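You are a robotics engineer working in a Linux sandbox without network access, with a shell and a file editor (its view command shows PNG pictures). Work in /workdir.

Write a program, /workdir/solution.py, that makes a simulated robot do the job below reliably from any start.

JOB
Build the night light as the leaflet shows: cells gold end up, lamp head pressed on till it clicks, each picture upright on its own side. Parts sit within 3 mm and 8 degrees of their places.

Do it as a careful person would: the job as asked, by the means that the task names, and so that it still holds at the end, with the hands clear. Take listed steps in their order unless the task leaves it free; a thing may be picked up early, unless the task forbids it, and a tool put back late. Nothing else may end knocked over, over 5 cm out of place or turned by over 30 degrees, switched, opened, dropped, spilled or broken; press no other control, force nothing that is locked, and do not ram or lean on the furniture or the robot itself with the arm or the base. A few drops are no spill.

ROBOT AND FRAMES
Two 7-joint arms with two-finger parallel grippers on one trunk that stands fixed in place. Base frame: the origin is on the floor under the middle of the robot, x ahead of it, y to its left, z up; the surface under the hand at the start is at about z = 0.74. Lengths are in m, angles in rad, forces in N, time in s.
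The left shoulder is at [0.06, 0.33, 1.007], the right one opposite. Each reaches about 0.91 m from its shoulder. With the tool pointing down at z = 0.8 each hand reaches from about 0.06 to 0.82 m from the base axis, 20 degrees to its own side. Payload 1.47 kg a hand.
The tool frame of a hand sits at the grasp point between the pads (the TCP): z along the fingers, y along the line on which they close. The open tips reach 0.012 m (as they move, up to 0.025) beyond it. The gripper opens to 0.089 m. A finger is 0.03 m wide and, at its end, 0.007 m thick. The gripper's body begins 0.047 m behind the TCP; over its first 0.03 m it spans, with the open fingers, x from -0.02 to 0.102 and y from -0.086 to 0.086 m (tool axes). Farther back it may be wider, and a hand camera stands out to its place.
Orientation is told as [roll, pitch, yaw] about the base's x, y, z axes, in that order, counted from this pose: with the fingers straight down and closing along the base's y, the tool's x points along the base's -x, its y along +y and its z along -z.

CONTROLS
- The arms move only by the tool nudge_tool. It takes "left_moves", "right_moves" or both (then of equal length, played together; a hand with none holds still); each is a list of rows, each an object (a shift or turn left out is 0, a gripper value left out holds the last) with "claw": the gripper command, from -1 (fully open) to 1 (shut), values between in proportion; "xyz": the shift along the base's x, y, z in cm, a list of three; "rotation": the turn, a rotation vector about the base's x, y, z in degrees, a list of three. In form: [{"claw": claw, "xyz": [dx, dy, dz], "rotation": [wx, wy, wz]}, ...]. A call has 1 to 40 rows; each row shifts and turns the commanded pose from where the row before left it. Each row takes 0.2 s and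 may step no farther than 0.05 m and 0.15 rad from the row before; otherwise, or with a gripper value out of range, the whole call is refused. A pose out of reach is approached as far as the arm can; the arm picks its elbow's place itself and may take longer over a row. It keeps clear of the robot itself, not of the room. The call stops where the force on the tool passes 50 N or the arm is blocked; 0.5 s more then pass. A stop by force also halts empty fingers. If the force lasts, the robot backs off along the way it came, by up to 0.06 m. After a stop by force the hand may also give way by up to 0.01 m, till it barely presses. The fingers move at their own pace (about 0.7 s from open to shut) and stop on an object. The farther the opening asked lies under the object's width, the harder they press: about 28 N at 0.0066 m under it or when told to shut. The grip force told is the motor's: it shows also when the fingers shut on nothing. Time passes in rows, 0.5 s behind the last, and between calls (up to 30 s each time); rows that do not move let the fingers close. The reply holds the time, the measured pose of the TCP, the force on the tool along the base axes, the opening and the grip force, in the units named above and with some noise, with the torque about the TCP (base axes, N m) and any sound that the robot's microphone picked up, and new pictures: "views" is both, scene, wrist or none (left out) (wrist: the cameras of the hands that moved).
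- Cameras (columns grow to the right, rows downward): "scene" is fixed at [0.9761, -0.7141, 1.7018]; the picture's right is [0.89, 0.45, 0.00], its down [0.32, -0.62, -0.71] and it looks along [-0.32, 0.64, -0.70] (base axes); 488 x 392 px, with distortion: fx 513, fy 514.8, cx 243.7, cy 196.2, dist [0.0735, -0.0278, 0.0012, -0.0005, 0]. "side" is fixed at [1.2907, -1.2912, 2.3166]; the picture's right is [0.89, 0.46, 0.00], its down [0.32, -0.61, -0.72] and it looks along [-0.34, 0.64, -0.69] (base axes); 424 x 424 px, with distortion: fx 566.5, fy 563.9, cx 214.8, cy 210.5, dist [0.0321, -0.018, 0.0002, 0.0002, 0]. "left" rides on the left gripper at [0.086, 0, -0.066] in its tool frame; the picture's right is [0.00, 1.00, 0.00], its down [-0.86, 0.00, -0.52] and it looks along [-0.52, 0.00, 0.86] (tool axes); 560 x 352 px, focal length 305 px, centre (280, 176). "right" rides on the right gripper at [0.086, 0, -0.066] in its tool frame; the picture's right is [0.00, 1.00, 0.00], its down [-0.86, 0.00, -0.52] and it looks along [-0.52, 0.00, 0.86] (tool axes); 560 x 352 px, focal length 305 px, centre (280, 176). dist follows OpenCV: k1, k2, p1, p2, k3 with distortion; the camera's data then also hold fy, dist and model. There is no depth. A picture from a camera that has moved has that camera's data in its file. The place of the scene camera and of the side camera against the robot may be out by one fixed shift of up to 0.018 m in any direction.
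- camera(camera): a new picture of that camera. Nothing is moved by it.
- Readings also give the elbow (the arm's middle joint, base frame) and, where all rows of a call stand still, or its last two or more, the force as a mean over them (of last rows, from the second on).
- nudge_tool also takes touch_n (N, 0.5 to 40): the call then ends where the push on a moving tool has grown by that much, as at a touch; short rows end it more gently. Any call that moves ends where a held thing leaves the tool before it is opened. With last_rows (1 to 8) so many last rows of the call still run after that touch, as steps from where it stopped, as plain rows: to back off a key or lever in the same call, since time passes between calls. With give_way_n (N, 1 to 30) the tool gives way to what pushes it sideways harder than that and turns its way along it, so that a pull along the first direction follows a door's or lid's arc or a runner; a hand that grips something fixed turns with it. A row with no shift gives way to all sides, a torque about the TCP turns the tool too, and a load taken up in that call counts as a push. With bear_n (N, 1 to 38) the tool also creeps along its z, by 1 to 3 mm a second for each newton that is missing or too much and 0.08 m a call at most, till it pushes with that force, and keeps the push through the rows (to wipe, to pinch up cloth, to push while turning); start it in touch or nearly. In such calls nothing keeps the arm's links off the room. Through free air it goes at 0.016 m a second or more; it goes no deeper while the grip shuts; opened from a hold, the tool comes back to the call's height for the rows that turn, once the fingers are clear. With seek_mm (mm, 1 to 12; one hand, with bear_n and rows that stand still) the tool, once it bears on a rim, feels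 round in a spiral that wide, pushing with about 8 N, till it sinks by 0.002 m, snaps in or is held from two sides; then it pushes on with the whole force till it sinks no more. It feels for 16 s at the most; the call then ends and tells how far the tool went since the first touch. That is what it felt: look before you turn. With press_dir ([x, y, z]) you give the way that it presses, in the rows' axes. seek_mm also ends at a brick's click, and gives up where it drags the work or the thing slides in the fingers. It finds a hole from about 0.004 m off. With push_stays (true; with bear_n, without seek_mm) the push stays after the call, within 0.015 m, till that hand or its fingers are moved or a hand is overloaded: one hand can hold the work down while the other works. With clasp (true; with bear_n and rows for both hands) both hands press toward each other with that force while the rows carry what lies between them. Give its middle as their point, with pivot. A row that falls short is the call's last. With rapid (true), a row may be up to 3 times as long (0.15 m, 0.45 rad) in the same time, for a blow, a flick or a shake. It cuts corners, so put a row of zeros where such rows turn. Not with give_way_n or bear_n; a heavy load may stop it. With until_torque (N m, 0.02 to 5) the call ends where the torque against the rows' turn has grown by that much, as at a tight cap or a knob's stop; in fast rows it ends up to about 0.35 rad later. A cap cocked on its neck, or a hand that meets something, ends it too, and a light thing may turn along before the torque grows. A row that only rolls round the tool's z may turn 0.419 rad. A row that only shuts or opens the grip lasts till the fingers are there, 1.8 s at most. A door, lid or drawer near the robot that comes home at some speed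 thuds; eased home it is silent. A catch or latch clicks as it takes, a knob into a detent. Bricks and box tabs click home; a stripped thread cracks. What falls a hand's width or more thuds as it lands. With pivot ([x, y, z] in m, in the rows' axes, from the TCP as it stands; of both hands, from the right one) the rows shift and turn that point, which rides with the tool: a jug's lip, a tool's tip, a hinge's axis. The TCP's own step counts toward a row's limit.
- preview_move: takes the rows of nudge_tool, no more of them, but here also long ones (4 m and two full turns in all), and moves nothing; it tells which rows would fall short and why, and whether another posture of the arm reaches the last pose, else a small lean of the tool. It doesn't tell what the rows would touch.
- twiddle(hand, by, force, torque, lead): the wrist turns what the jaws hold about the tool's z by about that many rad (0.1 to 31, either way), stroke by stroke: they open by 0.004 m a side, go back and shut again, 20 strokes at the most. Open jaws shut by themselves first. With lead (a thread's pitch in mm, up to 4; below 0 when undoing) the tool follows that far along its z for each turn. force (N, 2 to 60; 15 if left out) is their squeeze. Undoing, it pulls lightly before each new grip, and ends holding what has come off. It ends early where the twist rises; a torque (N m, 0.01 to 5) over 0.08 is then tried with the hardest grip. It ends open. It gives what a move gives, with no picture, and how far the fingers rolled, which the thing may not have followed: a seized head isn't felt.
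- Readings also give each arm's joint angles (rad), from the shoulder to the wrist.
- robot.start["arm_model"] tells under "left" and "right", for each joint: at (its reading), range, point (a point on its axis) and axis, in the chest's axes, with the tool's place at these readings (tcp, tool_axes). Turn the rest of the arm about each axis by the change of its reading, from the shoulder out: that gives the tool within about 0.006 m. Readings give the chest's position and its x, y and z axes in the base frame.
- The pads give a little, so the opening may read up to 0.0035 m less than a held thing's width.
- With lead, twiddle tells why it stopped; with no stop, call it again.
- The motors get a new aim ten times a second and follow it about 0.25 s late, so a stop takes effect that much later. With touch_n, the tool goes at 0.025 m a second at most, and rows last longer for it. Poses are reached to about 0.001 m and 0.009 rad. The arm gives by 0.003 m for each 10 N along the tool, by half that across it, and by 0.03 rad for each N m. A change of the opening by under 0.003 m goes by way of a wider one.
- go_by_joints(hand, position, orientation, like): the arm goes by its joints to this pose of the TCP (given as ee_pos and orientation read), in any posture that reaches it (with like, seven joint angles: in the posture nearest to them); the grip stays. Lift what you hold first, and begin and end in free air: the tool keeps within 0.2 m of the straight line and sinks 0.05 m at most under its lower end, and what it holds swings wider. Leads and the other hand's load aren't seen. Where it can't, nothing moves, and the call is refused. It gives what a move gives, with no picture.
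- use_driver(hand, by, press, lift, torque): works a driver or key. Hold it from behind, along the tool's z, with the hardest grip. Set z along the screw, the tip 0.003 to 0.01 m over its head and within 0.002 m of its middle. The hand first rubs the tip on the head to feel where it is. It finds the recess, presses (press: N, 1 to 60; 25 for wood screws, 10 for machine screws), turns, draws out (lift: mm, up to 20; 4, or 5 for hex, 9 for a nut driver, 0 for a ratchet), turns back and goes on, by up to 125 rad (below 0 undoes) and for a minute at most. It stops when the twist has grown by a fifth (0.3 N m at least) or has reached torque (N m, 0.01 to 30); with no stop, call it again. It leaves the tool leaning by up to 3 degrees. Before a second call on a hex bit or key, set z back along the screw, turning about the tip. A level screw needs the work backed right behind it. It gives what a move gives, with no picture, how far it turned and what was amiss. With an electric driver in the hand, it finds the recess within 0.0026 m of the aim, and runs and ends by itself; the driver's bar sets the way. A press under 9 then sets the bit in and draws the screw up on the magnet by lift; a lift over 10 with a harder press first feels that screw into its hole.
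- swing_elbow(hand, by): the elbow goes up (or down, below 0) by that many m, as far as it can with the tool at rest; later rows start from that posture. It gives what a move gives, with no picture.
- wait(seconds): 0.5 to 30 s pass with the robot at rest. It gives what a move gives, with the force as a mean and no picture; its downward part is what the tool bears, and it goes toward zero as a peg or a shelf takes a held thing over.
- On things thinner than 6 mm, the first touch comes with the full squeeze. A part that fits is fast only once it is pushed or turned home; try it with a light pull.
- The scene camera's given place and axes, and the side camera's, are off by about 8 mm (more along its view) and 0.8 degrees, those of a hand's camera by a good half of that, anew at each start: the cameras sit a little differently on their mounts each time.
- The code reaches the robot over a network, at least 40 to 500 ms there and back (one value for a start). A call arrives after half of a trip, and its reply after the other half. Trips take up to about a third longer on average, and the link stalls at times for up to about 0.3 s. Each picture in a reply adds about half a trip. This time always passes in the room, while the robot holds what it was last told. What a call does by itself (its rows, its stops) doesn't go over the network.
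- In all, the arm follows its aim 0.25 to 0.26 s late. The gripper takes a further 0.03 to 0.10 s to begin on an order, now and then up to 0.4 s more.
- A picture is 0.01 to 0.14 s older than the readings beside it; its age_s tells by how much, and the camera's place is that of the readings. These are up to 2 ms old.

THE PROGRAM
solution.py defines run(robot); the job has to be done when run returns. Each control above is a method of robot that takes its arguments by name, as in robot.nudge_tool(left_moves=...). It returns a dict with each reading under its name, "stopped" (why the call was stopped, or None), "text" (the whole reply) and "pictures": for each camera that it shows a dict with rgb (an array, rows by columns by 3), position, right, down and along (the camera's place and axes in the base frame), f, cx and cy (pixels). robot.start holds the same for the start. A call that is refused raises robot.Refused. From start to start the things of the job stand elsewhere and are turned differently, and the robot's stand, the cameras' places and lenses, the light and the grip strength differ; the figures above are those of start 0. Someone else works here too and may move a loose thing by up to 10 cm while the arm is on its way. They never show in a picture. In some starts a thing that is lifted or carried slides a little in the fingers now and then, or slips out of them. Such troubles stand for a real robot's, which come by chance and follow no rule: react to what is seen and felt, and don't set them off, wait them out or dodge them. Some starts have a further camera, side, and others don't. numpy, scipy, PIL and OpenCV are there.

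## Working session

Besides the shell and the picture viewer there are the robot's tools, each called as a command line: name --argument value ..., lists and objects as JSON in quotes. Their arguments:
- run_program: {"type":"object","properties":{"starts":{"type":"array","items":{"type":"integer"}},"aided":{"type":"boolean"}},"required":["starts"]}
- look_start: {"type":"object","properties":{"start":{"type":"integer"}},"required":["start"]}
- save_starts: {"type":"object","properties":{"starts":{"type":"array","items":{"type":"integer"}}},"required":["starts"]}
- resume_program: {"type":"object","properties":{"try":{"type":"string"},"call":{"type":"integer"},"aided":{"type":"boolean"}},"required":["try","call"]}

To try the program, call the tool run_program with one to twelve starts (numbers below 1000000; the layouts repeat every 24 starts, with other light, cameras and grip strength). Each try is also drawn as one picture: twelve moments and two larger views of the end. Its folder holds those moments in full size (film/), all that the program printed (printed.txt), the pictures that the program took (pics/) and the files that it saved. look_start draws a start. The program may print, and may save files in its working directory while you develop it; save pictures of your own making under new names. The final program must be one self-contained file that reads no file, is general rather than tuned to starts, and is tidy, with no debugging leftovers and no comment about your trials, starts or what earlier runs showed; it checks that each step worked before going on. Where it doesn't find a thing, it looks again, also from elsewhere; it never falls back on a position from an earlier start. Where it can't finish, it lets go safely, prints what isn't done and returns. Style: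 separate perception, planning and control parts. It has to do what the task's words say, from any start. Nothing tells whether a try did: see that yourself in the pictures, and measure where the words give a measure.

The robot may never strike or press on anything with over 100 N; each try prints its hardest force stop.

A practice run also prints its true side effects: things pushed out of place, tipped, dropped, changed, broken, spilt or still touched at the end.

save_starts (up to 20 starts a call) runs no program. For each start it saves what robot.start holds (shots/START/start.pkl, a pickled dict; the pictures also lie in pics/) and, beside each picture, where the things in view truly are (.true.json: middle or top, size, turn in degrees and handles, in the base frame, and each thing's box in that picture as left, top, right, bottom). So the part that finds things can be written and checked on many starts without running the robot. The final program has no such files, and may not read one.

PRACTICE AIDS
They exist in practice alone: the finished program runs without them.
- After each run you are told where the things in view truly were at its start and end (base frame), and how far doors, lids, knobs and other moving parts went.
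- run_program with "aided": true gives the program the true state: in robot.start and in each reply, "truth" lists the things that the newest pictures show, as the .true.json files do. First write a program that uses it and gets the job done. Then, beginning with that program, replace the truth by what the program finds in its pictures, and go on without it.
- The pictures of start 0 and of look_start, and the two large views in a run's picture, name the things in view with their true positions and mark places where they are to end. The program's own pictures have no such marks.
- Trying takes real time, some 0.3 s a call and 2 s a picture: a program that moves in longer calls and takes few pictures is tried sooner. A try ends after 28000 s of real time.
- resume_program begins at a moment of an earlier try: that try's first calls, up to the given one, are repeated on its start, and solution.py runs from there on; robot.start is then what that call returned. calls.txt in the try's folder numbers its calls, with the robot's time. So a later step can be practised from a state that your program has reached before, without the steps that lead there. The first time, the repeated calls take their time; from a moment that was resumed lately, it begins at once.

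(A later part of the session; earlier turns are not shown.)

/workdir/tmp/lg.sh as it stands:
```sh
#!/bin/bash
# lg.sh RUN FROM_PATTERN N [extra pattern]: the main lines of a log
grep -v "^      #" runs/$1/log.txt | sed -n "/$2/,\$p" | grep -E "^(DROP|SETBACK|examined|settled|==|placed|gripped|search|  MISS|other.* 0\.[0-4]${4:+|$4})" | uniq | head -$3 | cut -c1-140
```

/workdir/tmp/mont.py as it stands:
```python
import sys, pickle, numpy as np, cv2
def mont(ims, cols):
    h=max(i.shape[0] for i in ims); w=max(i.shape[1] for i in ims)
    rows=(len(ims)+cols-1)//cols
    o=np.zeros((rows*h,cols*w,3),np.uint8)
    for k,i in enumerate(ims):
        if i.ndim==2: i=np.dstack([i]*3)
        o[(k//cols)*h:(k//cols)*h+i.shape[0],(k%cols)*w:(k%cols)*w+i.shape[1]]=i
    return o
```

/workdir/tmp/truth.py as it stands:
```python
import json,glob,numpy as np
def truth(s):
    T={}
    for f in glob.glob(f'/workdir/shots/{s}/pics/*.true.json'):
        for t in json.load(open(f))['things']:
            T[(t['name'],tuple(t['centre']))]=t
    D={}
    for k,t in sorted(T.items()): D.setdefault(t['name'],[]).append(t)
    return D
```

```bash
cd /workdir; cat tmp/harness.py; ls runs | tail -30; tmp/lg.sh 016_start127 "DROP" 90
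```

```text
# ---- development harness ----
import pickle, time, traceback
np.set_printoptions(precision=2, suppress=True, linewidth=200)
LOG = open('log.txt', 'w'); T0 = time.time(); SHOWN = []
def fmt(a):
    if isinstance(a, (float, np.floating)): return f'{a:.4g}'
    if isinstance(a, (tuple, list)): return '(' + ' '.join(map(fmt, a)) + ')'
    if isinstance(a, np.ndarray) and a.size and np.abs(a).max() < 1.3 and a.shape == (3,): return np.array2string(a, precision=4)
    return str(a)
NOTED = []
def log(*a):
    LOG.write(' '.join(map(fmt, a)) + '\n'); LOG.flush()
    if a[0] in ('SETBACK', '  MISS') and (a[0] == '  MISS' or str(a[1]) not in NOTED[-1:]): NOTED.append(str(a[1]) if len(a) > 1 else 'miss')
_init = View.__init__
def _keep(self, picture, camera, gap): _init(self, picture, camera, gap); self.picture, self.gap = picture, gap
View.__init__ = _keep
STATES = open('states.seq', 'wb')
def show(job, view, name, s=1.6):
    hand = [h for h in job.hands if h.camera is view.camera][0]; T = job.kit.things
    pickle.dump(dict(name=name, pic=view.picture, err=hand.camera.error.copy(), gap=view.gap, tool=view.tool, hand=hand.name,
        things=[(t.name, t.pose, T.index(t.parent) if t.parent in T else 'hand' if t.parent else None) for t in T]), STATES); STATES.flush()
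    im = cv2.resize((255 * (np.clip(view.image[:, :, ::-1], 0, 255) / 255.) ** .65).astype(np.uint8), None, fx=s, fy=s, interpolation=cv2.INTER_CUBIC)
    for t in job.kit.known():
        P, n = job.eyes.edges(view, t, False); sh, st = job.eyes.measure(view, P, n, 2)
        for p, a, b in zip(view.project(P), sh, st): cv2.circle(im, tuple((((p + .5) * s - .5) * 8).round().astype(int).tolist()), 8, (0, 255, 0) if abs(a) < 1.1 and b > .04 else (0, 0, 255), -1, cv2.LINE_AA, 3)
    SHOWN.append(name); cv2.imwrite(f'o{len(SHOWN):03d}_{name}.jpg', im, [cv2.IMWRITE_JPEG_QUALITY, 90]); log('   shown', len(SHOWN), name)
class Spy:
    def __init__(self, robot): self.r = robot; self.start = robot.start; self.Refused = robot.Refused; self.n = 0; self.rec = open('replies.pkl', 'wb'); pickle.dump(('start', {}, robot.start), self.rec)
    def __getattr__(self, k):
        def call(**kw):
            r = getattr(self.r, k)(**kw); self.n += 1; self.last = r
            pickle.dump((k, kw, r), self.rec); self.rec.flush()
            h = next((h for h in HANDS if h + '_moves' in kw), kw.get('hand'))
            if h and h + '_ee_pos' in r:
                rows = kw.get(h + '_moves', []); d = np.sum([x.get('xyz', [0, 0, 0]) for x in rows] + [[0, 0, 0]], 0) * 10
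                o = {a: b for a, b in kw.items() if not a.endswith('_moves')} if k == 'nudge_tool' else f"{k} e{np.round((np.array(r[h + '_ee_pos']) - kw.get('position', 0)) * 1000, 1)} q{np.round(r[h + '_joint angles'], 2)}"
                extra = [l[:110] for l in r['text'].split('\n') if l and not l.startswith(('t:', 'left_', 'right_', 'chest', 'stopped')) and 'joints allow' not in l]
                log(f'      #{self.n} {h[0]} {len(rows)}r', np.round(d, 1), [x['claw'] for x in rows if 'claw' in x] or '', o or '', '->', (np.array(r[h + '_ee_pos']) * 1000).round(1), 'F', np.round(r.get(h + '_mean force', r[h + '_ft_force']), 1), 'g', r[h + '_finger_gap'], (r['stopped'] or '')[:70], 't', r['t'], ' / '.join(extra)[:300] if (r['stopped'] or 'heard' in r['text'] or 'reach' in r['text'] or 'seek_mm' in kw) else '')
            return r
        return call
def truth_log(job, name):
    log('time', time.time() - T0, job.robot.last['t'])
    for t in job.robot.last.get('truth') or []:
        if name in t['name']: log('   truth', t['name'], np.array(t['centre']), t.get('yaw'), t.get('tilt'), t.get('foot_top_z'))
def save_job(job, tag):
    T = job.kit.things
    pickle.dump(dict(tag=tag, call=job.robot.n, cams=[h.camera.error.copy() for h in job.hands], bias=[h.bias.copy() for h in job.hands], area=job.area,
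        active=job.active and job.active.name, things=[(t.name, t.local, T.index(t.parent) if t.parent in T else None, t.last_seen) for t in T]), JOBS); JOBS.flush()
JOBS = open('jobs.seq', 'wb')
_advance = Job.advance
def _adv(job):
    save_job(job, 'step'); log('STEP call', job.robot.n); return _advance(job)
Job.advance = _adv
_run = run
def run(robot):
    import os
    log('cwd', os.getcwd())
    _run(Spy(robot))
    if NOTED: print('; '.join(NOTED)[:400])
013_start106
013_start107
013_start108
013_start109
013_start110
013_start111
013_start112
013_start113
013_start114
013_start115
014_start116
014_start117
014_start118
014_start119
015_start120
015_start121
015_start122
015_start123
015_start124
015_start125
015_start126
015_start127
016_start120
016_start121
016_start122
016_start123
016_start124
016_start125
016_start127
016_start128
DROP post 10 12 [ 0.6199 -0.009   0.9366]
SETBACK the post slipped out of the fingers
examined post 0.6879 [ 0.6237 -0.0794  0.7683] [-0.0558 -0.9285  0.367 ]
settled None [ 0.6237 -0.0794  0.7683] [-0.0558 -0.9285  0.367 ]
== post left [ 0. 90.  0.] 0.018 post holder [-0.03   0.     0.019] [0. 0. 1.]
gripped 0.0179 [-60.     0.09  16.78] [-60.     0.    16.82]
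placed -0.03867 0.8639 1
== post left [ 0. -0. 90.] 0.018 base [0.047 0.047 0.02 ] [0. 0. 1.]
gripped 0.0183 [  0.45  -0.18 104.31] [  0.     0.   104.82]
placed -0.1142 0.6205 1
== cloud panel right [ 0. -0.  0.] 0.003 base [0.    0.047 0.02 ] [0. 0. 1.]
gripped 0.0026 [ -0.27   0.78 108.35] [  0.     0.   107.97]
placed -0.001052 1 1
== star panel right [ 0. -0.  0.] 0.003 base [-0.047  0.     0.02 ] [0. 0. 1.]
gripped 0.0029 [ -0.46   0.23 107.68] [  0.     0.   107.97]
placed 0.001231 1 1
== cat panel right [ 0. -0.  0.] 0.003 base [ 0.    -0.047  0.02 ] [0. 0. 1.]
gripped 0.0028 [  0.34  -0.18 108.69] [  0.     0.   107.97]
placed 0.0024 1 1
== moon panel right [ 0. -0.  0.] 0.003 base [0.047 0.    0.02 ] [0. 0. 1.]
gripped 0.0028 [  0.52   0.04 107.73] [  0.     0.   107.97]
placed 8.032 0.7955 1
placed 0.3769 0.8972 3
== top frame right [ 0. -0.  0.] 0.031 base [0.   0.   0.13] [0. 0. 1.]
gripped 0.0302 [ -0.32 -45.88  25.09] [  0.   -45.5   25.97]
DROP top frame 5 9 [0.5109 0.0842 0.906 ]
SETBACK the top frame slipped out of the fingers
examined top frame 0.5125 [0.5981 0.1123 0.7995] [-0.1385  0.9904 -0.0006]
examined top frame 0.5179 [0.5994 0.1126 0.7991] [-0.1433  0.9897 -0.0014]
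examined top frame 0.6811 [0.5663 0.1075 0.7992] [-0.1519  0.9884 -0.0014]
settled None [0.5663 0.1075 0.801 ] [-0.1519  0.9884 -0.    ]
== top frame left [ -0. -20. 180.] 0.031 base [0.   0.   0.13] [0. 0. 1.]
examined top frame 0.5775 [0.5695 0.0857 0.7975] [-0.1486  0.9216  0.3587]
other post 0.3959 391
examined post 0.5803 [0.5722 0.0499 0.8132] [ 0.0017 -0.0157  0.9999]
other cloud panel 0.4247 168
examined cloud panel 0.7663 [0.5836 0.0032 0.8125] [0.0043 0.0037 1.    ]
settled None [0.5836 0.0032 0.8125] [0.0043 0.0037 1.    ]
examined top frame 0.6155 [0.5697 0.0857 0.7974] [-0.1464  0.9215  0.3597]
examined top frame 0.6221 [0.5696 0.0857 0.7974] [-0.1467  0.9217  0.359 ]
examined top frame 0.6287 [0.5695 0.0857 0.7973] [-0.1475  0.9216  0.359 ]
examined top frame 0.6126 [0.5696 0.0858 0.7971] [-0.1477  0.9212  0.3599]
examined top frame 0.6342 [0.5698 0.0858 0.7974] [-0.1499  0.9211  0.3592]
examined top frame 0.6396 [0.5696 0.0857 0.797 ] [-0.1495  0.9218  0.3578]
examined top frame 0.5524 [0.5698 0.0857 0.7973] [-0.1477  0.9213  0.3596]
examined top frame 0.7131 [0.5698 0.0858 0.7968] [-0.1446  0.9222  0.3588]
settled None [0.5698 0.0858 0.7968] [-0.1446  0.9222  0.3588]
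other post 0.4373 1435
examined post 0.693 [0.5719 0.05   0.8129] [ 0.008  -0.0152  0.9999]
settled base [0.5721 0.0509 0.813 ] [-0.  0.  1.]
SETBACK the top frame keeps moving
== top frame left [  0.  -0. 180.] 0.031 None [0.4359 0.1762 0.74  ] [0. 0. 1.]
gripped 0.029 [ 0.01 45.71 26.67] [ 0.   45.5  25.97]
examined top frame 0.8921 [0.4368 0.1751 0.7453] [-0.0026  0.0005  1.    ]
settled None [0.4368 0.1751 0.7455] [-0.  0.  1.]
examined cloud panel 0.8275 [0.5828 0.0057 0.8124] [-0.0054 -0.0024 -1.    ]
settled None [0.5828 0.0057 0.8124] [-0.0054 -0.0024 -1.    ]
examined post 0.6406 [0.5719 0.051  0.8129] [-0.0037 -0.0022  1.    ]
examined post 0.6526 [0.5719 0.0508 0.8129] [-0.0015  0.0018  1.    ]
examined post 0.3784 [ 0.7173 -0.4376  0.7973] [ 0.1979 -0.5595 -0.8049]
examined post 0.278 [ 0.6907 -0.4477  0.8202] [ 0.2752 -0.6301 -0.7261]
SETBACK the post was not found
examined post 0.3297 [ 0.5111 -0.0297  0.8643] [-0.2352 -0.0525 -0.9705]
other cloud panel 0.466 139
examined cloud panel 0.8188 [0.5848 0.0044 0.8147] [0.0021 0.0039 1.    ]
settled base [0.5853 0.0058 0.8145] [ 0. -0.  1.]
examined post 0.6369 [0.5718 0.051  0.8131] [-0.0005  0.0004  1.    ]
examined post 0.6667 [0.5718 0.051  0.8131] [-0.0017 -0.0002  1.    ]
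settled base [0.572 0.051 0.813] [ 0. -0.  1.]
== top frame left [  0.  -0. 180.] 0.031 base [0.   0.   0.13] [0. 0. 1.]
gripped 0.0294 [ 0.73 46.02 25.72] [ 0.   45.5  25.97]
placed -0.1636 0.9028 1
== roof left [ 0. -0. 45.] 0.0174 base [0.    0.    0.131] [0. 0. 1.]
gripped 0.0178 [ 0.02 -0.23 57.8 ] [ 0.    0.   57.33]
placed 1.069 0.9126 1
```

```bash
cd /workdir; tmp/lg.sh 016_start124 "DROP" 120; cat tmp/dev.py; cat tmp/pl.py; cat tmp/m4.py
```

```text
DROP cloud panel 4 8 [0.6298 0.0503 0.9362]
SETBACK the cloud panel slipped out of the fingers
examined cloud panel 0.7716 [ 0.6799 -0.0305  0.8095] [ 0.846  -0.5332 -0.0056]
settled None [ 0.6799 -0.0305  0.8095] [ 0.846  -0.5332 -0.0056]
== cloud panel left [180.  60. 180.] 0.003 None [ 0.4159 -0.0491  0.8301] [-0.3927  0.4181 -0.8192]
SETBACK the fingers missed the cloud panel
examined cloud panel 0.7716 [ 0.6801 -0.0295  0.8086] [ 0.845  -0.5347 -0.0074]
settled None [ 0.6801 -0.0295  0.8086] [ 0.845  -0.5347 -0.0074]
== cloud panel right [180.  50. 180.] 0.003 None [ 0.4926 -0.1146  0.8301] [-0.5134 -0.2558 -0.8192]
SETBACK the fingers missed the cloud panel
examined cloud panel 0.8087 [ 0.6808 -0.028   0.8066] [ 0.84   -0.5426  0.0005]
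settled None [ 0.6808 -0.028   0.8066] [ 0.84   -0.5426  0.0005]
other post 0.359 2
== cloud panel right [180.  50. 180.] 0.003 None [ 0.4926 -0.1146  0.8301] [-0.5134 -0.2558 -0.8192]
SETBACK the fingers missed the cloud panel
examined cloud panel 0.8257 [ 0.6811 -0.0273  0.8065] [ 0.8407 -0.5414 -0.0059]
settled None [ 0.6811 -0.0273  0.8065] [ 0.8407 -0.5414 -0.0059]
== cloud panel right [180.  60. 180.] 0.003 None [ 0.4926 -0.1146  0.8301] [-0.5134 -0.2558 -0.8192]
SETBACK the fingers missed the cloud panel
examined cloud panel 0.8088 [ 0.6764 -0.0271  0.8114] [ 0.9116 -0.4111 -0.0043]
settled None [ 0.6764 -0.0271  0.8114] [ 0.9116 -0.4111 -0.0043]
== cloud panel right [180.  60. 180.] 0.003 None [ 0.4926 -0.1146  0.8301] [-0.5134 -0.2558 -0.8192]
SETBACK the fingers missed the cloud panel
examined cloud panel 0.6914 [ 0.6773 -0.0264  0.8081] [ 0.962  -0.2728  0.009 ]
settled None [ 0.6773 -0.0264  0.8081] [ 0.962  -0.2728  0.009 ]
other moon panel 0.4919 221
examined moon panel 0.8927 [ 0.6541 -0.0782  0.8004] [0.0171 0.0224 0.9996]
settled None [ 0.6541 -0.0782  0.8004] [0.0171 0.0224 0.9996]
== cloud panel right [-180.  -70.  180.] 0.003 None [ 0.5262 -0.0779  0.7753] [-0.895 -0.446  0.   ]
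SETBACK the fingers missed the cloud panel
examined cloud panel 0.762 [ 0.6763 -0.0266  0.8121] [ 0.9632 -0.2689  0.003 ]
settled None [ 0.6763 -0.0266  0.8121] [ 0.9632 -0.2689  0.003 ]
other star panel 0.3249 179
examined star panel 0.8825 [ 0.6736 -0.046   0.8007] [-0.0095 -0.013   0.9999]
settled panel holder [ 0.6746 -0.0452  0.8005] [-0.  0.  1.]
== cloud panel right [ 0. 90.  0.] 0.003 None [ 0.5422 -0.1099  0.7753] [-0.895 -0.446  0.   ]
gripped 0.0026 [-89.72  -0.35  58.83] [-90.     0.    57.97]
examined cloud panel 0.3314 [ 0.4959 -0.1343  0.7822] [-0.8784 -0.4711  0.0802]
examined moon panel 0.828 [ 0.6544 -0.0783  0.8006] [0.0149 0.0239 0.9996]
settled None [ 0.6544 -0.0783  0.8006] [0.0149 0.0239 0.9996]
examined cloud panel 0.8809 [ 0.4904 -0.1309  0.7415] [-0.8849 -0.4656  0.0089]
settled None [ 0.4904 -0.1309  0.7415] [-0.885  -0.4656  0.    ]
other star panel 0.3799 63
== cloud panel left [ -0. -55.  90.] 0.084 base [0.    0.047 0.02 ] [0. 0. 1.]
gripped 0.0841 [67.64 -0.34 71.44] [67.45  0.   69.41]
placed -0.1889 1 1
== star panel right [ 0. -0.  0.] 0.003 base [-0.047  0.     0.02 ] [0. 0. 1.]
search panel holder 0.8203 [ 0.685  -0.0288  0.74  ]
SETBACK the panel holder keeps moving
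== star panel right [ 0. -0.  0.] 0.003 base [-0.047  0.     0.02 ] [0. 0. 1.]
gripped 0.003 [ -0.04   0.38 107.79] [  0.     0.   107.97]
placed -0.0007813 1 1
== moon panel right [ 0. -0.  0.] 0.003 base [0.047 0.    0.02 ] [0. 0. 1.]
gripped 0.0028 [  0.17   0.06 107.9 ] [  0.     0.   107.97]
placed -0.001604 1 1
== cat panel left [ 0. 12.  0.] 0.003 base [ 0.    -0.047  0.02 ] [0. 0. 1.]
gripped 0.0031 [-20.29   1.49 105.98] [-19.96   0.   105.87]
placed 1.077 1 1
== top frame right [ 0. -0.  0.] 0.031 base [0.   0.   0.13] [0. 0. 1.]
gripped 0.0302 [  0.15 -45.89  26.05] [  0.   -45.5   25.97]
placed 0.2033 0.9087 1
== roof right [ 0. -0.  0.] 0.0174 base [0.    0.    0.131] [0. 0. 1.]
examined roof 0.9462 [ 0.6181 -0.2564  0.7628] [0.0024 0.0017 1.    ]
settled None [ 0.6181 -0.2564  0.7635] [0. 0. 1.]
SETBACK the roof keeps moving
== roof right [ 0. -0.  0.] 0.0174 base [0.    0.    0.131] [0. 0. 1.]
gripped 0.0179 [ 0.1  -0.45 56.82] [ 0.    0.   57.33]
DROP roof 0 14 [ 0.6156 -0.2555  0.9436]
SETBACK the roof slipped out of the fingers
examined roof 0.9399 [ 0.6199 -0.2537  0.763 ] [0.0034 0.0018 1.    ]
settled None [ 0.6199 -0.2537  0.7635] [0. 0. 1.]
other cloud panel 0.08333 12
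== roof right [ 0.  -0.  67.5] 0.0174 base [0.    0.    0.131] [0. 0. 1.]
gripped 0.0182 [ 0.49 -0.68 57.42] [ 0.    0.   57.33]
placed 0.8752 0.9034 1
import sys,pickle,glob,re,time,os
sys.path.insert(0,'/workdir/tmp')
for f in sorted(glob.glob('/workdir/src/[a-f]_*.py')): exec(compile(open(f).read(),f,'exec'))
from truth import truth
from mont import mont
np.set_printoptions(precision=3,suppress=True,linewidth=170)
def overlay(eyes,view,things,s=2,spots=False,gamma=.65):
    im=cv2.resize((255*(np.clip(view.image[:,:,::-1],0,255)/255.)**gamma).astype(np.uint8),None,fx=s,fy=s,interpolation=cv2.INTER_CUBIC)
    for t in things:
        if t.pose is None: continue
        P,n=eyes.edges(view,t)
        sh,st=eyes.measure(view,P,n,2)
        for p,a,b in zip(view.project(P),sh,st): cv2.circle(im,tuple((((p+.5)*s-.5)*8).round().astype(int).tolist()),8,(0,255,0) if abs(a)<1.1 and b>.04 else (0,0,255),-1,cv2.LINE_AA,3)
    return im
def truth_poses(s):
    D=truth(s%24); o={}
    def T(t,off=(0,0,0)): return upright(t['centre'][0],t['centre'][1],TABLE,np.radians(t['yaw']))@pose(off)
    for k,n,off in (('base','night light base',(0,.002,0)),('frame','top frame',(0,0,0)),('roof','lantern roof',(0,0,0)),('lamp','lamp head',(0,0,0)),('leaflet','night light leaflet',(0,-.0965,0))):
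        if n in D: o[k]=T(D[n][0],off)
    o['rack']=T(D['cat panel'][0],(0,-.02,0))
    c=np.mean([t['centre'] for t in D['battery cell']],0) if 'battery cell' in D else None
    if c is not None: o['tray']=T({'centre':c,'yaw':D['battery cell'][0]['yaw']},(0,.055,0))
    return o
def cam_prior(first): return np.array([.004]*3+[.007]*3+([1e-5,1e-5,.004] if first else [.002,.002,.004]))
def load_survey(s):
    R=pickle.load(open('/workdir/tmp/surv_fit.pkl','rb'))[s]; D=pickle.load(open('/workdir/'+R['file'],'rb'))
    kit=Kit(); eyes=Eyes(kit); cams={h:Camera() for h in HANDS}
    for k,T in R['poses'].items(): getattr(kit,k).pose=T
    for h in HANDS: cams[h].error=R['cams'][h]; cams[h].calibrated=True
    return kit,eyes,[View(p,cams[h],.0888) for h,p in D['views']]
SURV=[0,3,7,9,12,13,15,17,19,20,23]
def crop(eyes,view,thing,r=.07,size=400,things=None,z=.02):
    c=apply(thing.pose,[0,0,z]); p=view.project(c); d=apply(inverse(view.pose),c)[2]; rp=r/d*view.focal; s=size/2/rp
    M=np.array([[s,0,size/2-s*p[0]],[0,s,size/2-s*p[1]]])
    im=cv2.warpAffine((255*(np.clip(view.image[:,:,::-1],0,255)/255.)**.65).astype(np.uint8),M,(size,size),flags=cv2.INTER_CUBIC)
    for t in ([thing] if things is None else things):
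        P,n=eyes.edges(view,t); sh,st=eyes.measure(view,P,n,2)
        for q,a,b in zip(view.project(P),sh,st): cv2.circle(im,tuple(((q*s+M[:,2])*8).round().astype(int).tolist()),8,(0,255,0) if abs(a)<1.1 and b>.04 else (0,0,255),-1,cv2.LINE_AA,3)
    return im
def replies(d):
    f=open(f'/workdir/runs/{d}/replies.pkl','rb'); R=[]
    while True:
        try: R.append(pickle.load(f))
        except EOFError: return R
def states(d):
    if os.path.exists(f'/workdir/runs/{d}/states.pkl'): return pickle.load(open(f'/workdir/runs/{d}/states.pkl','rb'))
    f=open(f'/workdir/runs/{d}/states.seq','rb'); R=[]
    while True:
        try: R.append(pickle.load(f))
        except EOFError: return R
def restore(S):
    kit=Kit(); eyes=Eyes(kit); cam=Camera(); cam.error=S['err'].copy(); cam.calibrated=True
    mount=Thing('hand',Shape(),S['tool']); held=None
    if S['things'][3][0]=='top frame': kit.things=kit.loose+kit.cells+kit.posts+list(kit.panels.values())
    for t,(name,T,p) in zip(kit.things,S['things']):
        t.attach(None,T); t.name=name
        if name.endswith(' panel'): t.shape=panel_shape(PANEL_COLOURS[name.split()[0]],PANEL_MOTIFS[name.split()[0]])
    for t,(name,T,p) in zip(kit.things,S['things']):
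        if p is not None and T is not None:
            P=mount if p=='hand' else kit.things[p]; t.attach(P,inverse(S['tool'] if p=='hand' else S['things'][p][1])@T)
            if p=='hand': held=t
    return kit,eyes,View(S['pic'],cam,S['gap']),held
def zoom(eyes,view,things,box,s=5,dots=True):
    x0,y0,x1,y1=box; M=np.array([[s,0,-s*x0],[0,s,-s*y0]],float)
    im=cv2.warpAffine((255*(np.clip(view.image[:,:,::-1],0,255)/255.)**.55).astype(np.uint8),M,((x1-x0)*s,(y1-y0)*s),flags=cv2.INTER_CUBIC)
    for t in things if dots else []:
        P,n=eyes.edges(view,t,False); sh,st=eyes.measure(view,P,n,2)
        for q,a,b in zip(view.project(P),sh,st): cv2.circle(im,tuple(((q*s+M[:,2])*8).round().astype(int).tolist()),12,(0,255,0) if abs(a)<1.1 and b>.04 else (0,0,255),-1,cv2.LINE_AA,3)
    return im
def sheet(ims,cols,out='/workdir/tmp/m.png'):
    h=max(i.shape[0] for i in ims); w=max(i.shape[1] for i in ims)
    ims=[np.pad(i,((0,h-i.shape[0]+2),(0,w-i.shape[1]+2),(0,0))) for i in ims]
    while len(ims)%cols: ims.append(np.zeros_like(ims[0]))
    cv2.imwrite(out,np.vstack([np.hstack(ims[i:i+cols]) for i in range(0,len(ims),cols)]))
"""planning on a saved job state: pl.py RUN STEP"""
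exec(open('/workdir/tmp/dev.py').read())
for f in sorted(glob.glob('/workdir/src/[g-h]_*.py')): exec(compile(open(f).read(),f,'exec'))
def log(*a): pass
def seq(p):
    f=open(p,'rb'); R=[]
    while True:
        try: R.append(pickle.load(f))
        except EOFError: return R
class Rb:
    def __init__(s,start): s.start=start
def load_job(d,J):
    start=pickle.load(open(f'/workdir/runs/{d}/replies.pkl','rb'))[2]; job=Job(Rb(start)); kit=job.kit; T=kit.things
    for t,(name,local,p,seen) in zip(T,J['things']):
        t.attach(None if p is None else T[p],local); t.name=name; t.last_seen=seen
        if name.endswith(' panel'): k=name.split()[0]; t.shape=panel_shape(PANEL_COLOURS[k],PANEL_MOTIFS[k]); kit.panels[k]=t
    job.area=J['area']; return job
def desc(m):
    if m is None: return None
    tool=m.part.pose@m.turned@m.grasp.local
    return f"{m.hand.name} grasp {np.degrees(tool_angles(m.grasp.local)).round()} at {(apply(m.grasp.local,Z*.012)*1000).round()} w{m.grasp.width} tool {np.degrees(tool_angles(tool)).round()} -> {m.holder and m.holder.name} {m.place[:3,3]} {m.place[:3,2]}"
if __name__=='__main__':
  for a in sys.argv[1:]:
    d,name=a.split(':'); JS=seq(f'/workdir/runs/{d}/jobs.seq')
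    i=[i for i,J in enumerate(JS) if any(t[1] is None and name in t[0] for t in J['things'])][0]
    k=[k for k,t in enumerate(JS[i]['things']) if t[1] is None][0]
    S=[S for S in states(d) if S['name']=='examined' and S['things'][k][1] is not None and S['things'][k][2] is None]
    S=[s for s in S if all(np.allclose(s['things'][k][1],x['things'][k][1]) for x in [s])]
    job=load_job(d,JS[i]); S0=[s for s in states(d) if s['name']=='lost' and s['things'][k][1] is None][0]
    SS=states(d); j=[n for n,s in enumerate(SS) if s['name']=='lost' and s['things'][k][1] is None][0]
    s=[s for s in SS[j:] if s['things'][k][1] is not None][0]
    for t,(n,P,p) in zip(job.kit.things,s['things']):
        if p is None and P is not None: t.attach(None,P)
    part=job.kit.things[k]; t0=time.time()
    print(d,part.name,part.middle,part.pose[:3,2]); print('   stop',desc(job.plan_stopover(part,(np.inf,None))[1]),'%.0fs'%(time.time()-t0))
    print('   fit ',[desc(job.plan_fitting(part,T)[1]) for h,T in job.kit.places_of(part) if h is job.kit.base],'%.0fs'%(time.time()-t0))
    if os.environ.get('WHY'):
        ob=job.obstacles(part); rows=[]
        for g in grasps_for(part.kind)+rescue_grasps_for(part.kind):
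            for h in job.hands:
                for tn in symmetries(part.shape):
                    tool=part.pose@tn@g.local; st=h.arm.strain(tool)+h.arm.strain(shifted(tool,Z*APPROACH))
                    if not np.isfinite(st): continue
                    f=ob.clearance(finger_shape(g.width,g.opening).at(tool),5*MM,table=False); b=ob.clearance(hand_shape(g.opening).at(tool),18*MM)
                    low=lowest(finger_shape(g.width).at(tool))-TABLE
                    rows.append((min(f-1.2*MM,b-5*MM,low+.8*MM),h.name,np.degrees(tool_angles(g.local)).round(),(apply(g.local,Z*.012)*1000).round(),g.width,np.degrees(tool_angles(tool)).round(),'f%.1f b%.1f low%.1f'%(f*1000,b*1000,low*1000)))
        rows.sort(key=lambda r:-r[0]); print('   reachable',len(rows),'ok',sum(r[0]>0 for r in rows))
        for r in rows[:6]: print('     ',*r[1:])
        print('   spots',free_spots(ob,job.area,norm(part.shape.surface-part.shape.middle).max()+.008))
import sys,cv2,numpy as np
fs=sys.argv[2:]; cols=int(sys.argv[1])
ims=[cv2.imread(f) for f in fs]
w=1800//cols
ims=[cv2.resize(i,(w,int(i.shape[0]*w/i.shape[1])),interpolation=cv2.INTER_AREA) for i in ims]
h=max(i.shape[0] for i in ims)
ims=[np.pad(i,((0,h-i.shape[0]),(0,0),(0,0))) for i in ims]
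while len(ims)%cols: ims.append(np.zeros_like(ims[0]))
cv2.imwrite('/workdir/tmp/m.png',np.vstack([np.hstack(ims[i:i+cols]) for i in range(0,len(ims),cols)]))
```

```bash
cd /workdir; sed -n '/^== cloud panel left \[180/,$p' runs/016_start124/log.txt | grep -v "shown\|guess\|fallen\|^other\|STEP" | cut -c1-200 | awk '/^==/{n++} n<=4' | grep -v "views.*wrist" | head -70
```

```text
== cloud panel left [180.  60. 180.] 0.003 None [ 0.4159 -0.0491  0.8301] [-0.3927  0.4181 -0.8192]
      #217 l 0r [0 0 0]  go_by_joints e[-0.9 -0.2 -0.3] q[ 0.63  0.44 -0.    1.84 -0.84  0.48  0.65] -> [611.2 -26.6 895.9] F [-0.6  0.2  0. ] g 0.0887  t 428.1 
      #218 l 1r [0 0 0] (0.7978)  -> [612.4 -26.7 896.1] F [0.3 0.  0.4] g 0.0078  t 429.5 
follow cloud panel [-0.5098 -0.0818 -0.    ] -0.01653 0.7153 76
      #220 l 8r [  7.6  12.  -37. ]  {'touch_n': 4} -> [619.6 -14.6 859.4] F [ 0.2  0.8 -0.7] g 0.0078  t 432.7 
      #221 l 1r [0 0 0] (1)  -> [619.3 -14.9 859.4] F [-0.4 -0.9  0.2] g 0.0068  t 438.2 
      #222 l 1r [0 0 0] (0.7978)  -> [619.3 -14.8 859.4] F [-0.3 -0.2  0.3] g 0.0094  t 439.5 
      #223 l 6r [ -7.6 -12.1  37.4]   -> [612.7 -26.2 896.3] F [ 0.  -0.6  0.4] g 0.0094  t 441.3 
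SETBACK the fingers missed the cloud panel
      #224 l 0r [0 0 0]  go_by_joints e[0.5 0.2 0.6] q[ 0.52  0.65  0.01  1.2  -0.01  0.95  0.  ] -> [687.2 -33.8 981.6] F [ 1.  -0.5  0.5] g 0.0094  t 443.1 
      #225 l 1r [0 0 0] (-1)  -> [687.  -33.9 981.2] F [-0.  -0.1 -0.1] g 0.0885  t 444.5 
      #227 l 0r [0 0 0]  go_by_joints e[-0.3  0.6  0.3] q[ 0.51  0.31  0.02  1.68 -0.01  0.61  0.01] -> [ 645.1   -9.2 1028.1] F [-0.1  0.5  0.4] g 0.0885  t 446.7 
follow base [ 0.0173 -0.068  -0.    ] 0.1167 0.6948 497
follow post holder [0. 0. 0.] 0 0 0
follow panel holder [ 0.4005 -0.1366  0.    ] -0.09476 0.8563 468
      #229 l 0r [0 0 0]  go_by_joints e[-0.1 -0.5 -0.3] q[ 0.56  0.3   0.07  1.67 -0.02  1.17 -1.73] -> [516.1   6.7 963.5] F [-0.4  0.   0. ] g 0.0885  t 457.1 
      #231 l 0r [0 0 0]  go_by_joints e[-0.2  0.3  0.1] q[ 0.46  0.8  -0.    0.89  0.    1.46  0.  ] -> [660.4  30.1 964.2] F [-0.5 -0.3  0.7] g 0.0885  t 460.8 
      #233 l 0r [0 0 0]  go_by_joints e[-0.2 -0.4 -0.2] q[ 0.35  0.3  -0.04  1.66  0.01  1.18  1.74] -> [591.7 157.9 963.6] F [0.6 1.2 0.3] g 0.0885  t 464.4 
      #235 l 0r [0 0 0]  go_by_joints e[-0.4 -0.1  0.4] q[ 0.36 -0.13  0.1   2.22  0.03  0.51 -0.03] -> [ 544.    87.5 1028.3] F [-0.5 -0.4 -0.3] g 0.0885  t 468.1 
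follow base [-0.1002  0.1068 -0.    ] -0.05404 0.7949 2755
follow post holder [-0.0059 -0.1248  0.    ] 0.02508 0.9915 352
follow panel holder [-0.2538  0.2094 -0.    ] -0.001126 0.8397 1255
made out (0.57 0.77)
      #237 l 0r [0 0 0]  go_by_joints e[ 0.1 -0.6 -0.6] q[ 0.53  0.59 -0.    1.5  -0.    0.7   0.01] -> [663.8 -19.7 911.8] F [ 0.5  0.2 -0.2] g 0.0885  t 480 
made out (0.76 0.55)
examined cloud panel 0.7716 [ 0.6801 -0.0295  0.8086] [ 0.845  -0.5347 -0.0074]
settled None [ 0.6801 -0.0295  0.8086] [ 0.845  -0.5347 -0.0074]
cost 71.42
== cloud panel right [180.  50. 180.] 0.003 None [ 0.4926 -0.1146  0.8301] [-0.5134 -0.2558 -0.8192]
      #239 l 0r [0 0 0]  go_by_joints e[-0.4  0.3 -0.5] q[-0.4  -0.62 -0.02  2.24 -0.01  1.52 -0.41] -> [ 330.3  450.9 1088.6] F [-0.3  0.3 -0.4] g 0.0885  t 502.1 
      #240 r 0r [0 0 0]  go_by_joints e[ 0.1  0.5 -0.2] q[ 0.57  0.37  0.02  1.96 -1.25  0.52  2.34] -> [610.4 -25.9 894.5] F [-0.6  0.5  0. ] g 0.0888  t 506.1 
      #241 r 1r [0 0 0] (0.7978)  -> [610.3 -26.1 894.6] F [ 0.2 -0.  -0.1] g 0.0085  t 507.5 
follow cloud panel [0.0279 0.3726 0.    ] 0.05835 0.92 31
      #243 r 9r [  8.1  12.8 -37.1]  {'touch_n': 4} -> [617.6 -12.8 858.5] F [-0.8 -0.2  0.1] g 0.0085  t 510.9 
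      #244 r 1r [ 1.   0.2 -0.8]   -> [619.4 -13.2 857.5] F [-0.9 -0.6 -0.6] g 0.0085  t 511.6 
      #245 r 1r [0 0 0] (1)  -> [619.4 -14.  857.3] F [-0.5 -0.6  0.2] g 0.007  t 512.6 
      #246 r 1r [0 0 0] (0.7978)  -> [619.1 -13.1 857.5] F [-0.1 -0.2  0.2] g 0.008  t 513.9 
      #247 r 6r [ -8.2 -12.7  37. ]   -> [611.3 -26.9 895.4] F [-0.2  0.3  0.9] g 0.008  t 515.7 
SETBACK the fingers missed the cloud panel
      #248 r 1r [ 0.  0. 20.]   -> [609.8 -27.2 914.6] F [ 0.1  0.1 -0.2] g 0.008  t 516.8 
      #249 r 0r [0 0 0]  go_by_joints e[0.2 0.2 0.3] q[ 0.33  0.77 -0.01  0.94  0.    1.44  1.77] -> [ 692.3 -117.2  964.7] F [ 0.  -0.4 -0.7] g 0.008  t 518.9 
      #250 r 1r [0 0 0] (-1)  -> [ 692.3 -117.3  964.4] F [ 0.2 -0.1  0.1] g 0.0885  t 520.3 
      #252 r 0r [0 0 0]  go_by_joints e[-0.  -0.1  0.5] q[ 0.43  0.53  0.03  1.4  -0.02  0.87  0.01] -> [687.2 -25.7 982.1] F [ 0.5 -0.2  0.8] g 0.0885  t 523.9 
      #254 r 0r [0 0 0]  go_by_joints e[-0.7  0.3 -0.7] q[ 0.56  0.76  0.03  0.96 -0.02  1.42 -1.76] -> [617.2  35.3 963.4] F [-0.1  0.4 -0.5] g 0.0885  t 527.6 
      #256 r 0r [0 0 0]  go_by_joints e[-0.  -0.8  0.1] q[ 0.48  0.22 -0.03  1.8   0.02  0.58 -0.02] -> [ 644.9  -47.  1028.4] F [-0.4 -0.3  0.5] g 0.0885  t 531.3 
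follow base [ 0.0293  0.1602 -0.    ] -0.139 0.8272 1301
follow post holder [0.2133 0.7312 0.    ] -0.06129 1 105
follow panel holder [-0.0442  0.0204 -0.    ] -0.07146 0.8123 985
made out (0.84 0.64)
      #258 r 0r [0 0 0]  go_by_joints e[-0.1 -0.5  0.2] q[ 0.46  0.87 -0.06  0.92  0.04  1.36  1.86] -> [682.8 -45.4 913.5] F [-0.3  0.2 -0.2] g 0.0885  t 543.4 
      #260 r 0r [0 0 0]  go_by_joints e[0.2 0.  0.2] q[ 0.45  0.49  0.    1.65 -0.    0.65  0.  ] -> [663.  -36.4 913.4] F [ 0.6  0.3 -0.1] g 0.0885  t 547.4 
      #262 r 0r [0 0 0]  go_by_joints e[-0.1 -0.1 -0.3] q[ 0.46  0.87  0.04  0.91 -0.04  1.36 -1.86] -> [668.8 -15.6 913. ] F [ 0.2 -0.4 -0.5] g 0.0885  t 551.2 
made out (0.8 0.63)
examined cloud panel 0.8087 [ 0.6808 -0.028   0.8066] [ 0.84   -0.5426  0.0005]
settled None [ 0.6808 -0.028   0.8066] [ 0.84   -0.5426  0.0005]
cost 68.64
== cloud panel right [180.  50. 180.] 0.003 None [ 0.4926 -0.1146  0.8301] [-0.5134 -0.2558 -0.8192]
      #264 r 0r [0 0 0]  go_by_joints e[-0.  -0.2  0.3] q[ 0.63  0.34 -0.04  1.97 -1.22  0.52  2.33] -> [609.7 -25.2 911.6] F [-0.8 -0.2 -0.4] g 0.0885  t 577.5 
      #265 r 1r [  0.    0.2 -20.3]   -> [609.6 -24.6 889.3] F [ 0.  -0.5  0.4] g 0.0885  t 578.4 
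      #266 r 1r [0 0 0] (0.7978)  -> [609.7 -24.9 889.2] F [-0. -0.  0.] g 0.0084  t 579.8 
follow cloud panel [-0.0472 -0.1216  0.    ] 0.5316 0.7172 26
      #268 r 8r [  8.2  12.7 -34.9]  {'touch_n': 4} -> [617.6 -11.7 855.8] F [0.3 0.4 0.3] g 0.0084  t 583 
      #269 r 1r [ 0.9  0.2 -1.1]   -> [618.7 -11.5 854.6] F [0. 0. 0.] g 0.0084  t 583.7 
      #270 r 1r [0 0 0] (1)  -> [618.1 -12.5 854. ] F [-0.5 -1.2  0. ] g 0.0069  t 589.3 
      #271 r 1r [0 0 0] (0.7978)  -> [618.  -12.  854.3] F [-0.1  0.1  0.1] g 0.008  t 590.6 
      #272 r 6r [ -8.7 -13.4  36.7]   -> [610.  -24.7 891.6] F [ 0.1 -0.3  1.1] g 0.008  t 592.4 
SETBACK the fingers missed the cloud panel
      #273 r 1r [ 0.  0. 20.]   -> [610.  -26.3 910. ] F [-0.6 -0.7 -0.1] g 0.008  t 593.4 
      #274 r 0r [0 0 0]  go_by_joints e[ 0.3  0.1 -0. ] q[ 0.33  0.78 -0.01  0.93  0.01  1.44  1.77] -> [ 693.1 -116.1  964.3] F [-0.3 -0.9 -1.1] g 0.008  t 595.5 
      #275 r 1r [0 0 0] (-1)  -> [ 692.9 -115.8  964.5] F [-0.1  0.1  0.2] g 0.0886  t 596.9 
```

```bash
cd /workdir; ls runs/016_start124/o*examined* | head -30; ls runs/016_start124/o*pick* | tail -20
```

```text
runs/016_start124/o044_examined.jpg
runs/016_start124/o045_examined.jpg
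runs/016_start124/o046_examined.jpg
runs/016_start124/o054_examined.jpg
runs/016_start124/o055_examined.jpg
runs/016_start124/o056_examined.jpg
runs/016_start124/o062_examined.jpg
runs/016_start124/o063_examined.jpg
runs/016_start124/o064_examined.jpg
runs/016_start124/o070_examined.jpg
runs/016_start124/o071_examined.jpg
runs/016_start124/o072_examined.jpg
runs/016_start124/o078_examined.jpg
runs/016_start124/o079_examined.jpg
runs/016_start124/o080_examined.jpg
runs/016_start124/o086_examined.jpg
runs/016_start124/o087_examined.jpg
runs/016_start124/o088_examined.jpg
runs/016_start124/o089_examined.jpg
runs/016_start124/o090_examined.jpg
runs/016_start124/o091_examined.jpg
runs/016_start124/o097_examined.jpg
runs/016_start124/o098_examined.jpg
runs/016_start124/o099_examined.jpg
runs/016_start124/o100_examined.jpg
runs/016_start124/o101_examined.jpg
runs/016_start124/o102_examined.jpg
runs/016_start124/o106_examined.jpg
runs/016_start124/o107_examined.jpg
runs/016_start124/o108_examined.jpg
runs/016_start124/o012_pick.jpg
runs/016_start124/o017_pick.jpg
runs/016_start124/o022_pick.jpg
runs/016_start124/o028_pick.jpg
runs/016_start124/o033_pick.jpg
runs/016_start124/o038_pick.jpg
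runs/016_start124/o047_pick.jpg
runs/016_start124/o057_pick.jpg
runs/016_start124/o065_pick.jpg
runs/016_start124/o073_pick.jpg
runs/016_start124/o081_pick.jpg
runs/016_start124/o092_pick.jpg
runs/016_start124/o103_pick.jpg
runs/016_start124/o119_pick.jpg
runs/016_start124/o124_pick.jpg
runs/016_start124/o129_pick.jpg
runs/016_start124/o134_pick.jpg
runs/016_start124/o139_pick.jpg
runs/016_start124/o152_pick.jpg
runs/016_start124/o161_pick.jpg
```

```bash
cd /workdir; tmp/lg.sh 016_start120 "DROP" 70; cat runs/016_start120/printed.txt | head; ls runs/016_start120/o*examined* | tail -12
```

```text
DROP lamp 4 7 [ 0.558  -0.0486  0.8571]
SETBACK the lamp slipped out of the fingers
examined lamp 0.9166 [ 0.4918 -0.2028  0.7631] [0.3796 0.9247 0.0281]
settled None [ 0.4918 -0.2028  0.763 ] [0.3798 0.9251 0.    ]
== lamp right [ 0. 55.  0.] 0.046 base [0.   0.   0.03] [0. 0. 1.]
gripped 0.045 [-31.92   1.02  33.32] [-31.95   0.    33.  ]
placed 0.09274 1 3
== post left [  0.  -0. -90.] 0.018 base [-0.047  0.047  0.02 ] [0. 0. 1.]
gripped 0.018 [  0.09   0.68 104.92] [  0.     0.   104.82]
placed 0.235 0.9543 1
== post left [ 0. -0.  0.] 0.018 base [0.047 0.047 0.02 ] [0. 0. 1.]
gripped 0.0178 [  0.52   0.12 105.38] [  0.     0.   104.82]
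  MISS
placed 0.2482 0.8953 1
== post left [ 0. -0. 90.] 0.018 base [ 0.047 -0.047  0.02 ] [0. 0. 1.]
gripped 0.0179 [  0.37  -0.05 104.88] [  0.     0.   104.82]
placed 0.177 0.964 1
== post left [  0.  -0. 180.] 0.018 base [-0.047 -0.047  0.02 ] [0. 0. 1.]
gripped 0.018 [  0.93  -0.   103.7 ] [  0.     0.   104.82]
  MISS
placed 0.1694 0.8939 1
== cloud panel right [ 0. 30. 90.] 0.084 base [0.    0.047 0.02 ] [0. 0. 1.]
gripped 0.084 [-50.77   0.1   95.38] [-51.     0.    94.86]
placed 3.985 0.9167 1
placed 0.9817 0.9847 3
== star panel left [ 0. 24.  0.] 0.003 base [-0.047  0.     0.02 ] [0. 0. 1.]
gripped 0.0031 [-38.86  -0.19  99.56] [-39.05   0.    99.67]
placed 0.2313 1 1
== cat panel left [ 0. 24.  0.] 0.003 base [ 0.    -0.047  0.02 ] [0. 0. 1.]
gripped 0.0027 [-38.73  -0.45  99.14] [-39.05   0.    99.67]
placed 0.2387 1 1
== moon panel right [ 0. 12.  0.] 0.003 base [0.047 0.    0.02 ] [0. 0. 1.]
gripped 0.003 [-19.96   0.26 106.24] [-19.96   0.   105.87]
DROP moon panel 2 18 [ 0.687  -0.0702  0.9551]
SETBACK the moon panel slipped out of the fingers
examined moon panel 0.7534 [ 0.5905 -0.0177  0.8014] [-0.9796  0.2008 -0.0008]
settled None [ 0.5905 -0.0177  0.8014] [-0.9796  0.2008 -0.0008]
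other post 0.393 204
examined post 0.7208 [ 0.5234 -0.0124  0.8134] [-0.0265 -0.0684  0.9973]
settled None [ 0.5234 -0.0124  0.8134] [-0.0265 -0.0684  0.9973]
other post 0.3911 341
examined post 0.8397 [ 0.611  -0.0462  0.8135] [-0.0285 -0.0693  0.9972]
settled None [ 0.611  -0.0462  0.8135] [-0.0285 -0.0693  0.9972]
other cat panel 0.3364 110
examined cat panel 0.8815 [ 0.564  -0.0282  0.8144] [-0.0335 -0.0832  0.996 ]
settled None [ 0.564  -0.0282  0.8144] [-0.0335 -0.0832  0.996 ]
== moon panel right [-180.  -70.  180.] 0.003 None [ 0.5643 -0.0871  0.7753] [-0.9144 -0.4048  0.    ]
SETBACK the fingers missed the moon panel
examined moon panel 0.8167 [ 0.5906 -0.0179  0.8011] [-0.9794  0.2021 -0.0053]
settled None [ 0.5906 -0.0179  0.8011] [-0.9794  0.2021 -0.0053]
== moon panel right [-180.  -70.  180.] 0.003 None [ 0.5643 -0.0871  0.7753] [-0.9144 -0.4048  0.    ]
SETBACK the fingers missed the moon panel
examined moon panel 0.8294 [ 0.5906 -0.0179  0.8011] [-0.9787  0.2052 -0.0021]
settled None [ 0.5906 -0.0179  0.8011] [-0.9787  0.2052 -0.0021]
== moon panel right [-180.  -70.  180.] 0.003 None [ 0.5643 -0.0871  0.7753] [-0.9144 -0.4048  0.    ]
SETBACK the fingers missed the moon panel
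examined moon panel 0.6729 [ 0.5855 -0.0266  0.8017] [-0.9734  0.2158  0.0764]
settled None [ 0.5855 -0.0266  0.8017] [-0.9734  0.2158  0.0764]
SETBACK no grasp reaches both the moon panel and its place
Stopped: no grasp reaches both the moon panel and its place
Not fitted: post, post, moon panel, cat panel, top frame, roof
DROP lamp; the lamp slipped out of the fingers; miss; miss; miss; DROP panel; the moon panel slipped out of the fingers; the fingers missed the moon panel; no grasp reaches both the moon panel and its place
runs/016_start120/o080_examined.jpg
runs/016_start120/o081_examined.jpg
runs/016_start120/o082_examined.jpg
runs/016_start120/o088_examined.jpg
runs/016_start120/o089_examined.jpg
runs/016_start120/o090_examined.jpg
runs/016_start120/o096_examined.jpg
runs/016_start120/o097_examined.jpg
runs/016_start120/o098_examined.jpg
runs/016_start120/o104_examined.jpg
runs/016_start120/o105_examined.jpg
runs/016_start120/o106_examined.jpg
```

```bash
cd /workdir; tmp/lg.sh 016_start128 "DROP" 50; cat runs/016_start128/printed.txt | head; ls runs/016_start128/o*examined* | tail -8;  tmp/lg.sh 016_start123 "DROP roof" 50; ls runs/016_start123/o*examined* | tail -8
```

```text
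DROP post 9 12 [0.6396 0.0701 0.9315]
SETBACK the post slipped out of the fingers
examined post 0.8596 [0.6438 0.0497 0.8059] [0.0015 0.0006 1.    ]
settled None [0.6438 0.0497 0.806 ] [0. 0. 1.]
== post left [ 0. -0.  0.] 0.018 base [0.047 0.047 0.02 ] [0. 0. 1.]
gripped 0.0181 [  0.19  -0.48 105.35] [  0.     0.   104.82]
placed 0.1206 0.8323 1
== post left [  0.  -0. -90.] 0.018 base [-0.047  0.047  0.02 ] [0. 0. 1.]
gripped 0.018 [  0.06   0.37 104.52] [  0.     0.   104.82]
placed 0.9361 0.9455 1
== post left [  0.  -0. 180.] 0.018 base [-0.047 -0.047  0.02 ] [0. 0. 1.]
gripped 0.018 [ -0.22   0.61 105.4 ] [  0.     0.   104.82]
placed 0.1033 0.9194 1
== cloud panel right [ 0. 30. 90.] 0.084 base [0.    0.047 0.02 ] [0. 0. 1.]
gripped 0.084 [-51.06  -0.28  94.41] [-51.     0.    94.86]
DROP cloud panel 4 9 [ 0.7257 -0.0168  0.9621]
SETBACK the cloud panel slipped out of the fingers
examined cloud panel 0.8992 [ 0.7439 -0.0419  0.7639] [ 0.9564 -0.0455  0.2886]
settled None [ 0.7439 -0.0419  0.7639] [ 0.9564 -0.0455  0.2886]
== star panel right [ 0. 12.  0.] 0.003 base [-0.047  0.     0.02 ] [0. 0. 1.]
gripped 0.0029 [-20.1    0.24 105.54] [-19.96   0.   105.87]
placed -0.1472 1 1
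SETBACK no grasp reaches both the cloud panel and its place
Stopped: no grasp reaches both the cloud panel and its place
Not fitted: cloud panel, moon panel, cat panel, top frame, roof
DROP post; the post slipped out of the fingers; DROP panel; the cloud panel slipped out of the fingers; no grasp reaches both the cloud panel and its place
runs/016_start128/o027_examined.jpg
runs/016_start128/o028_examined.jpg
runs/016_start128/o029_examined.jpg
runs/016_start128/o051_examined.jpg
runs/016_start128/o052_examined.jpg
runs/016_start128/o053_examined.jpg
DROP roof 2 12 [ 0.737  -0.1569  0.9422]
SETBACK the roof slipped out of the fingers
examined roof 0.7818 [ 0.7758 -0.192   0.7782] [-0.403   0.5993  0.6917]
settled None [ 0.7758 -0.192   0.7782] [-0.403   0.5993  0.6917]
other post 0.2139 2
other cloud panel 0.2143 20
== roof right [ 0. -0. 45.] 0.0174 base [0.    0.    0.131] [0. 0. 1.]
SETBACK the fingers missed the roof
examined roof 0.7571 [ 0.7851 -0.2062  0.7616] [ 0.4002 -0.5999 -0.6928]
settled None [ 0.7851 -0.2062  0.7616] [ 0.4002 -0.5999 -0.6928]
SETBACK no grasp reaches both the roof and its place
runs/016_start123/o049_examined.jpg
runs/016_start123/o050_examined.jpg
runs/016_start123/o082_examined.jpg
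runs/016_start123/o083_examined.jpg
runs/016_start123/o084_examined.jpg
runs/016_start123/o088_examined.jpg
runs/016_start123/o089_examined.jpg
runs/016_start123/o090_examined.jpg
```

```bash
cd /workdir; python3 tmp/m4.py 3 runs/016_start120/o08[0-2]_examined.jpg runs/016_start128/o05[1-3]_examined.jpg runs/016_start123/o08[2-4]_examined.jpg; sed -n '/^== moon panel right \[-180/,$p' runs/016_start120/log.txt | grep -v "shown\|guess\|fallen\|^other\|STEP" | cut -c1-170 | head -10
```

```text
== moon panel right [-180.  -70.  180.] 0.003 None [ 0.5643 -0.0871  0.7753] [-0.9144 -0.4048  0.    ]
      #340 r 0r [0 0 0]  go_by_joints e[ 0.3 -0.6 -0.2] q[0.3  0.87 0.01 0.98 0.37 1.5  0.4 ] -> [640.8 -53.6 895.1] F [0.6 0.4 0.5] g 0.0889  t 787.2 
      #341 r 1r [0 0 0] (0.7978)  -> [640.7 -53.5 895.3] F [-0.1  0.   0.1] g 0.0099  t 788.7 
      #342 r 1r [0. 0. 0.]  {'views': 'wrist'} -> [640.7 -53.5 895.3] F [ 0.2  0.  -0. ] g 0.0099  t 789.6 
follow moon panel [-0.9668 -0.0729  0.    ] -0.1956 0.9554 107
      #343 r 1r [-1.4  0.4  0. ]   -> [639.2 -53.  895.3] F [-0.2 -0.1  0.2] g 0.0099  t 790.8 
      #344 r 8r [  2.    9.6 -38.8]  {'touch_n': 4} -> [639.7 -51.3 891.6] F [-0.5  0.   1.1] g 0.0099 stopped in row 3 (right hand): the force on the tool changed by as 
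      #345 r 6r [-2.  -9.6 38.8]   -> [637.1 -61.2 931.6] F [ 0.4 -0.2  0.4] g 0.0099  t 794 
SETBACK the fingers missed the moon panel
      #346 r 0r [0 0 0]  go_by_joints e[ 0.2 -0.4 -0.7] q[ 0.4   0.42 -0.02  1.49  0.01  1.23  1.75] -> [ 608.1 -106.8  964.3] F [ 0.5 -0.2 -1. ] g 0.0099  t 796.4 
```

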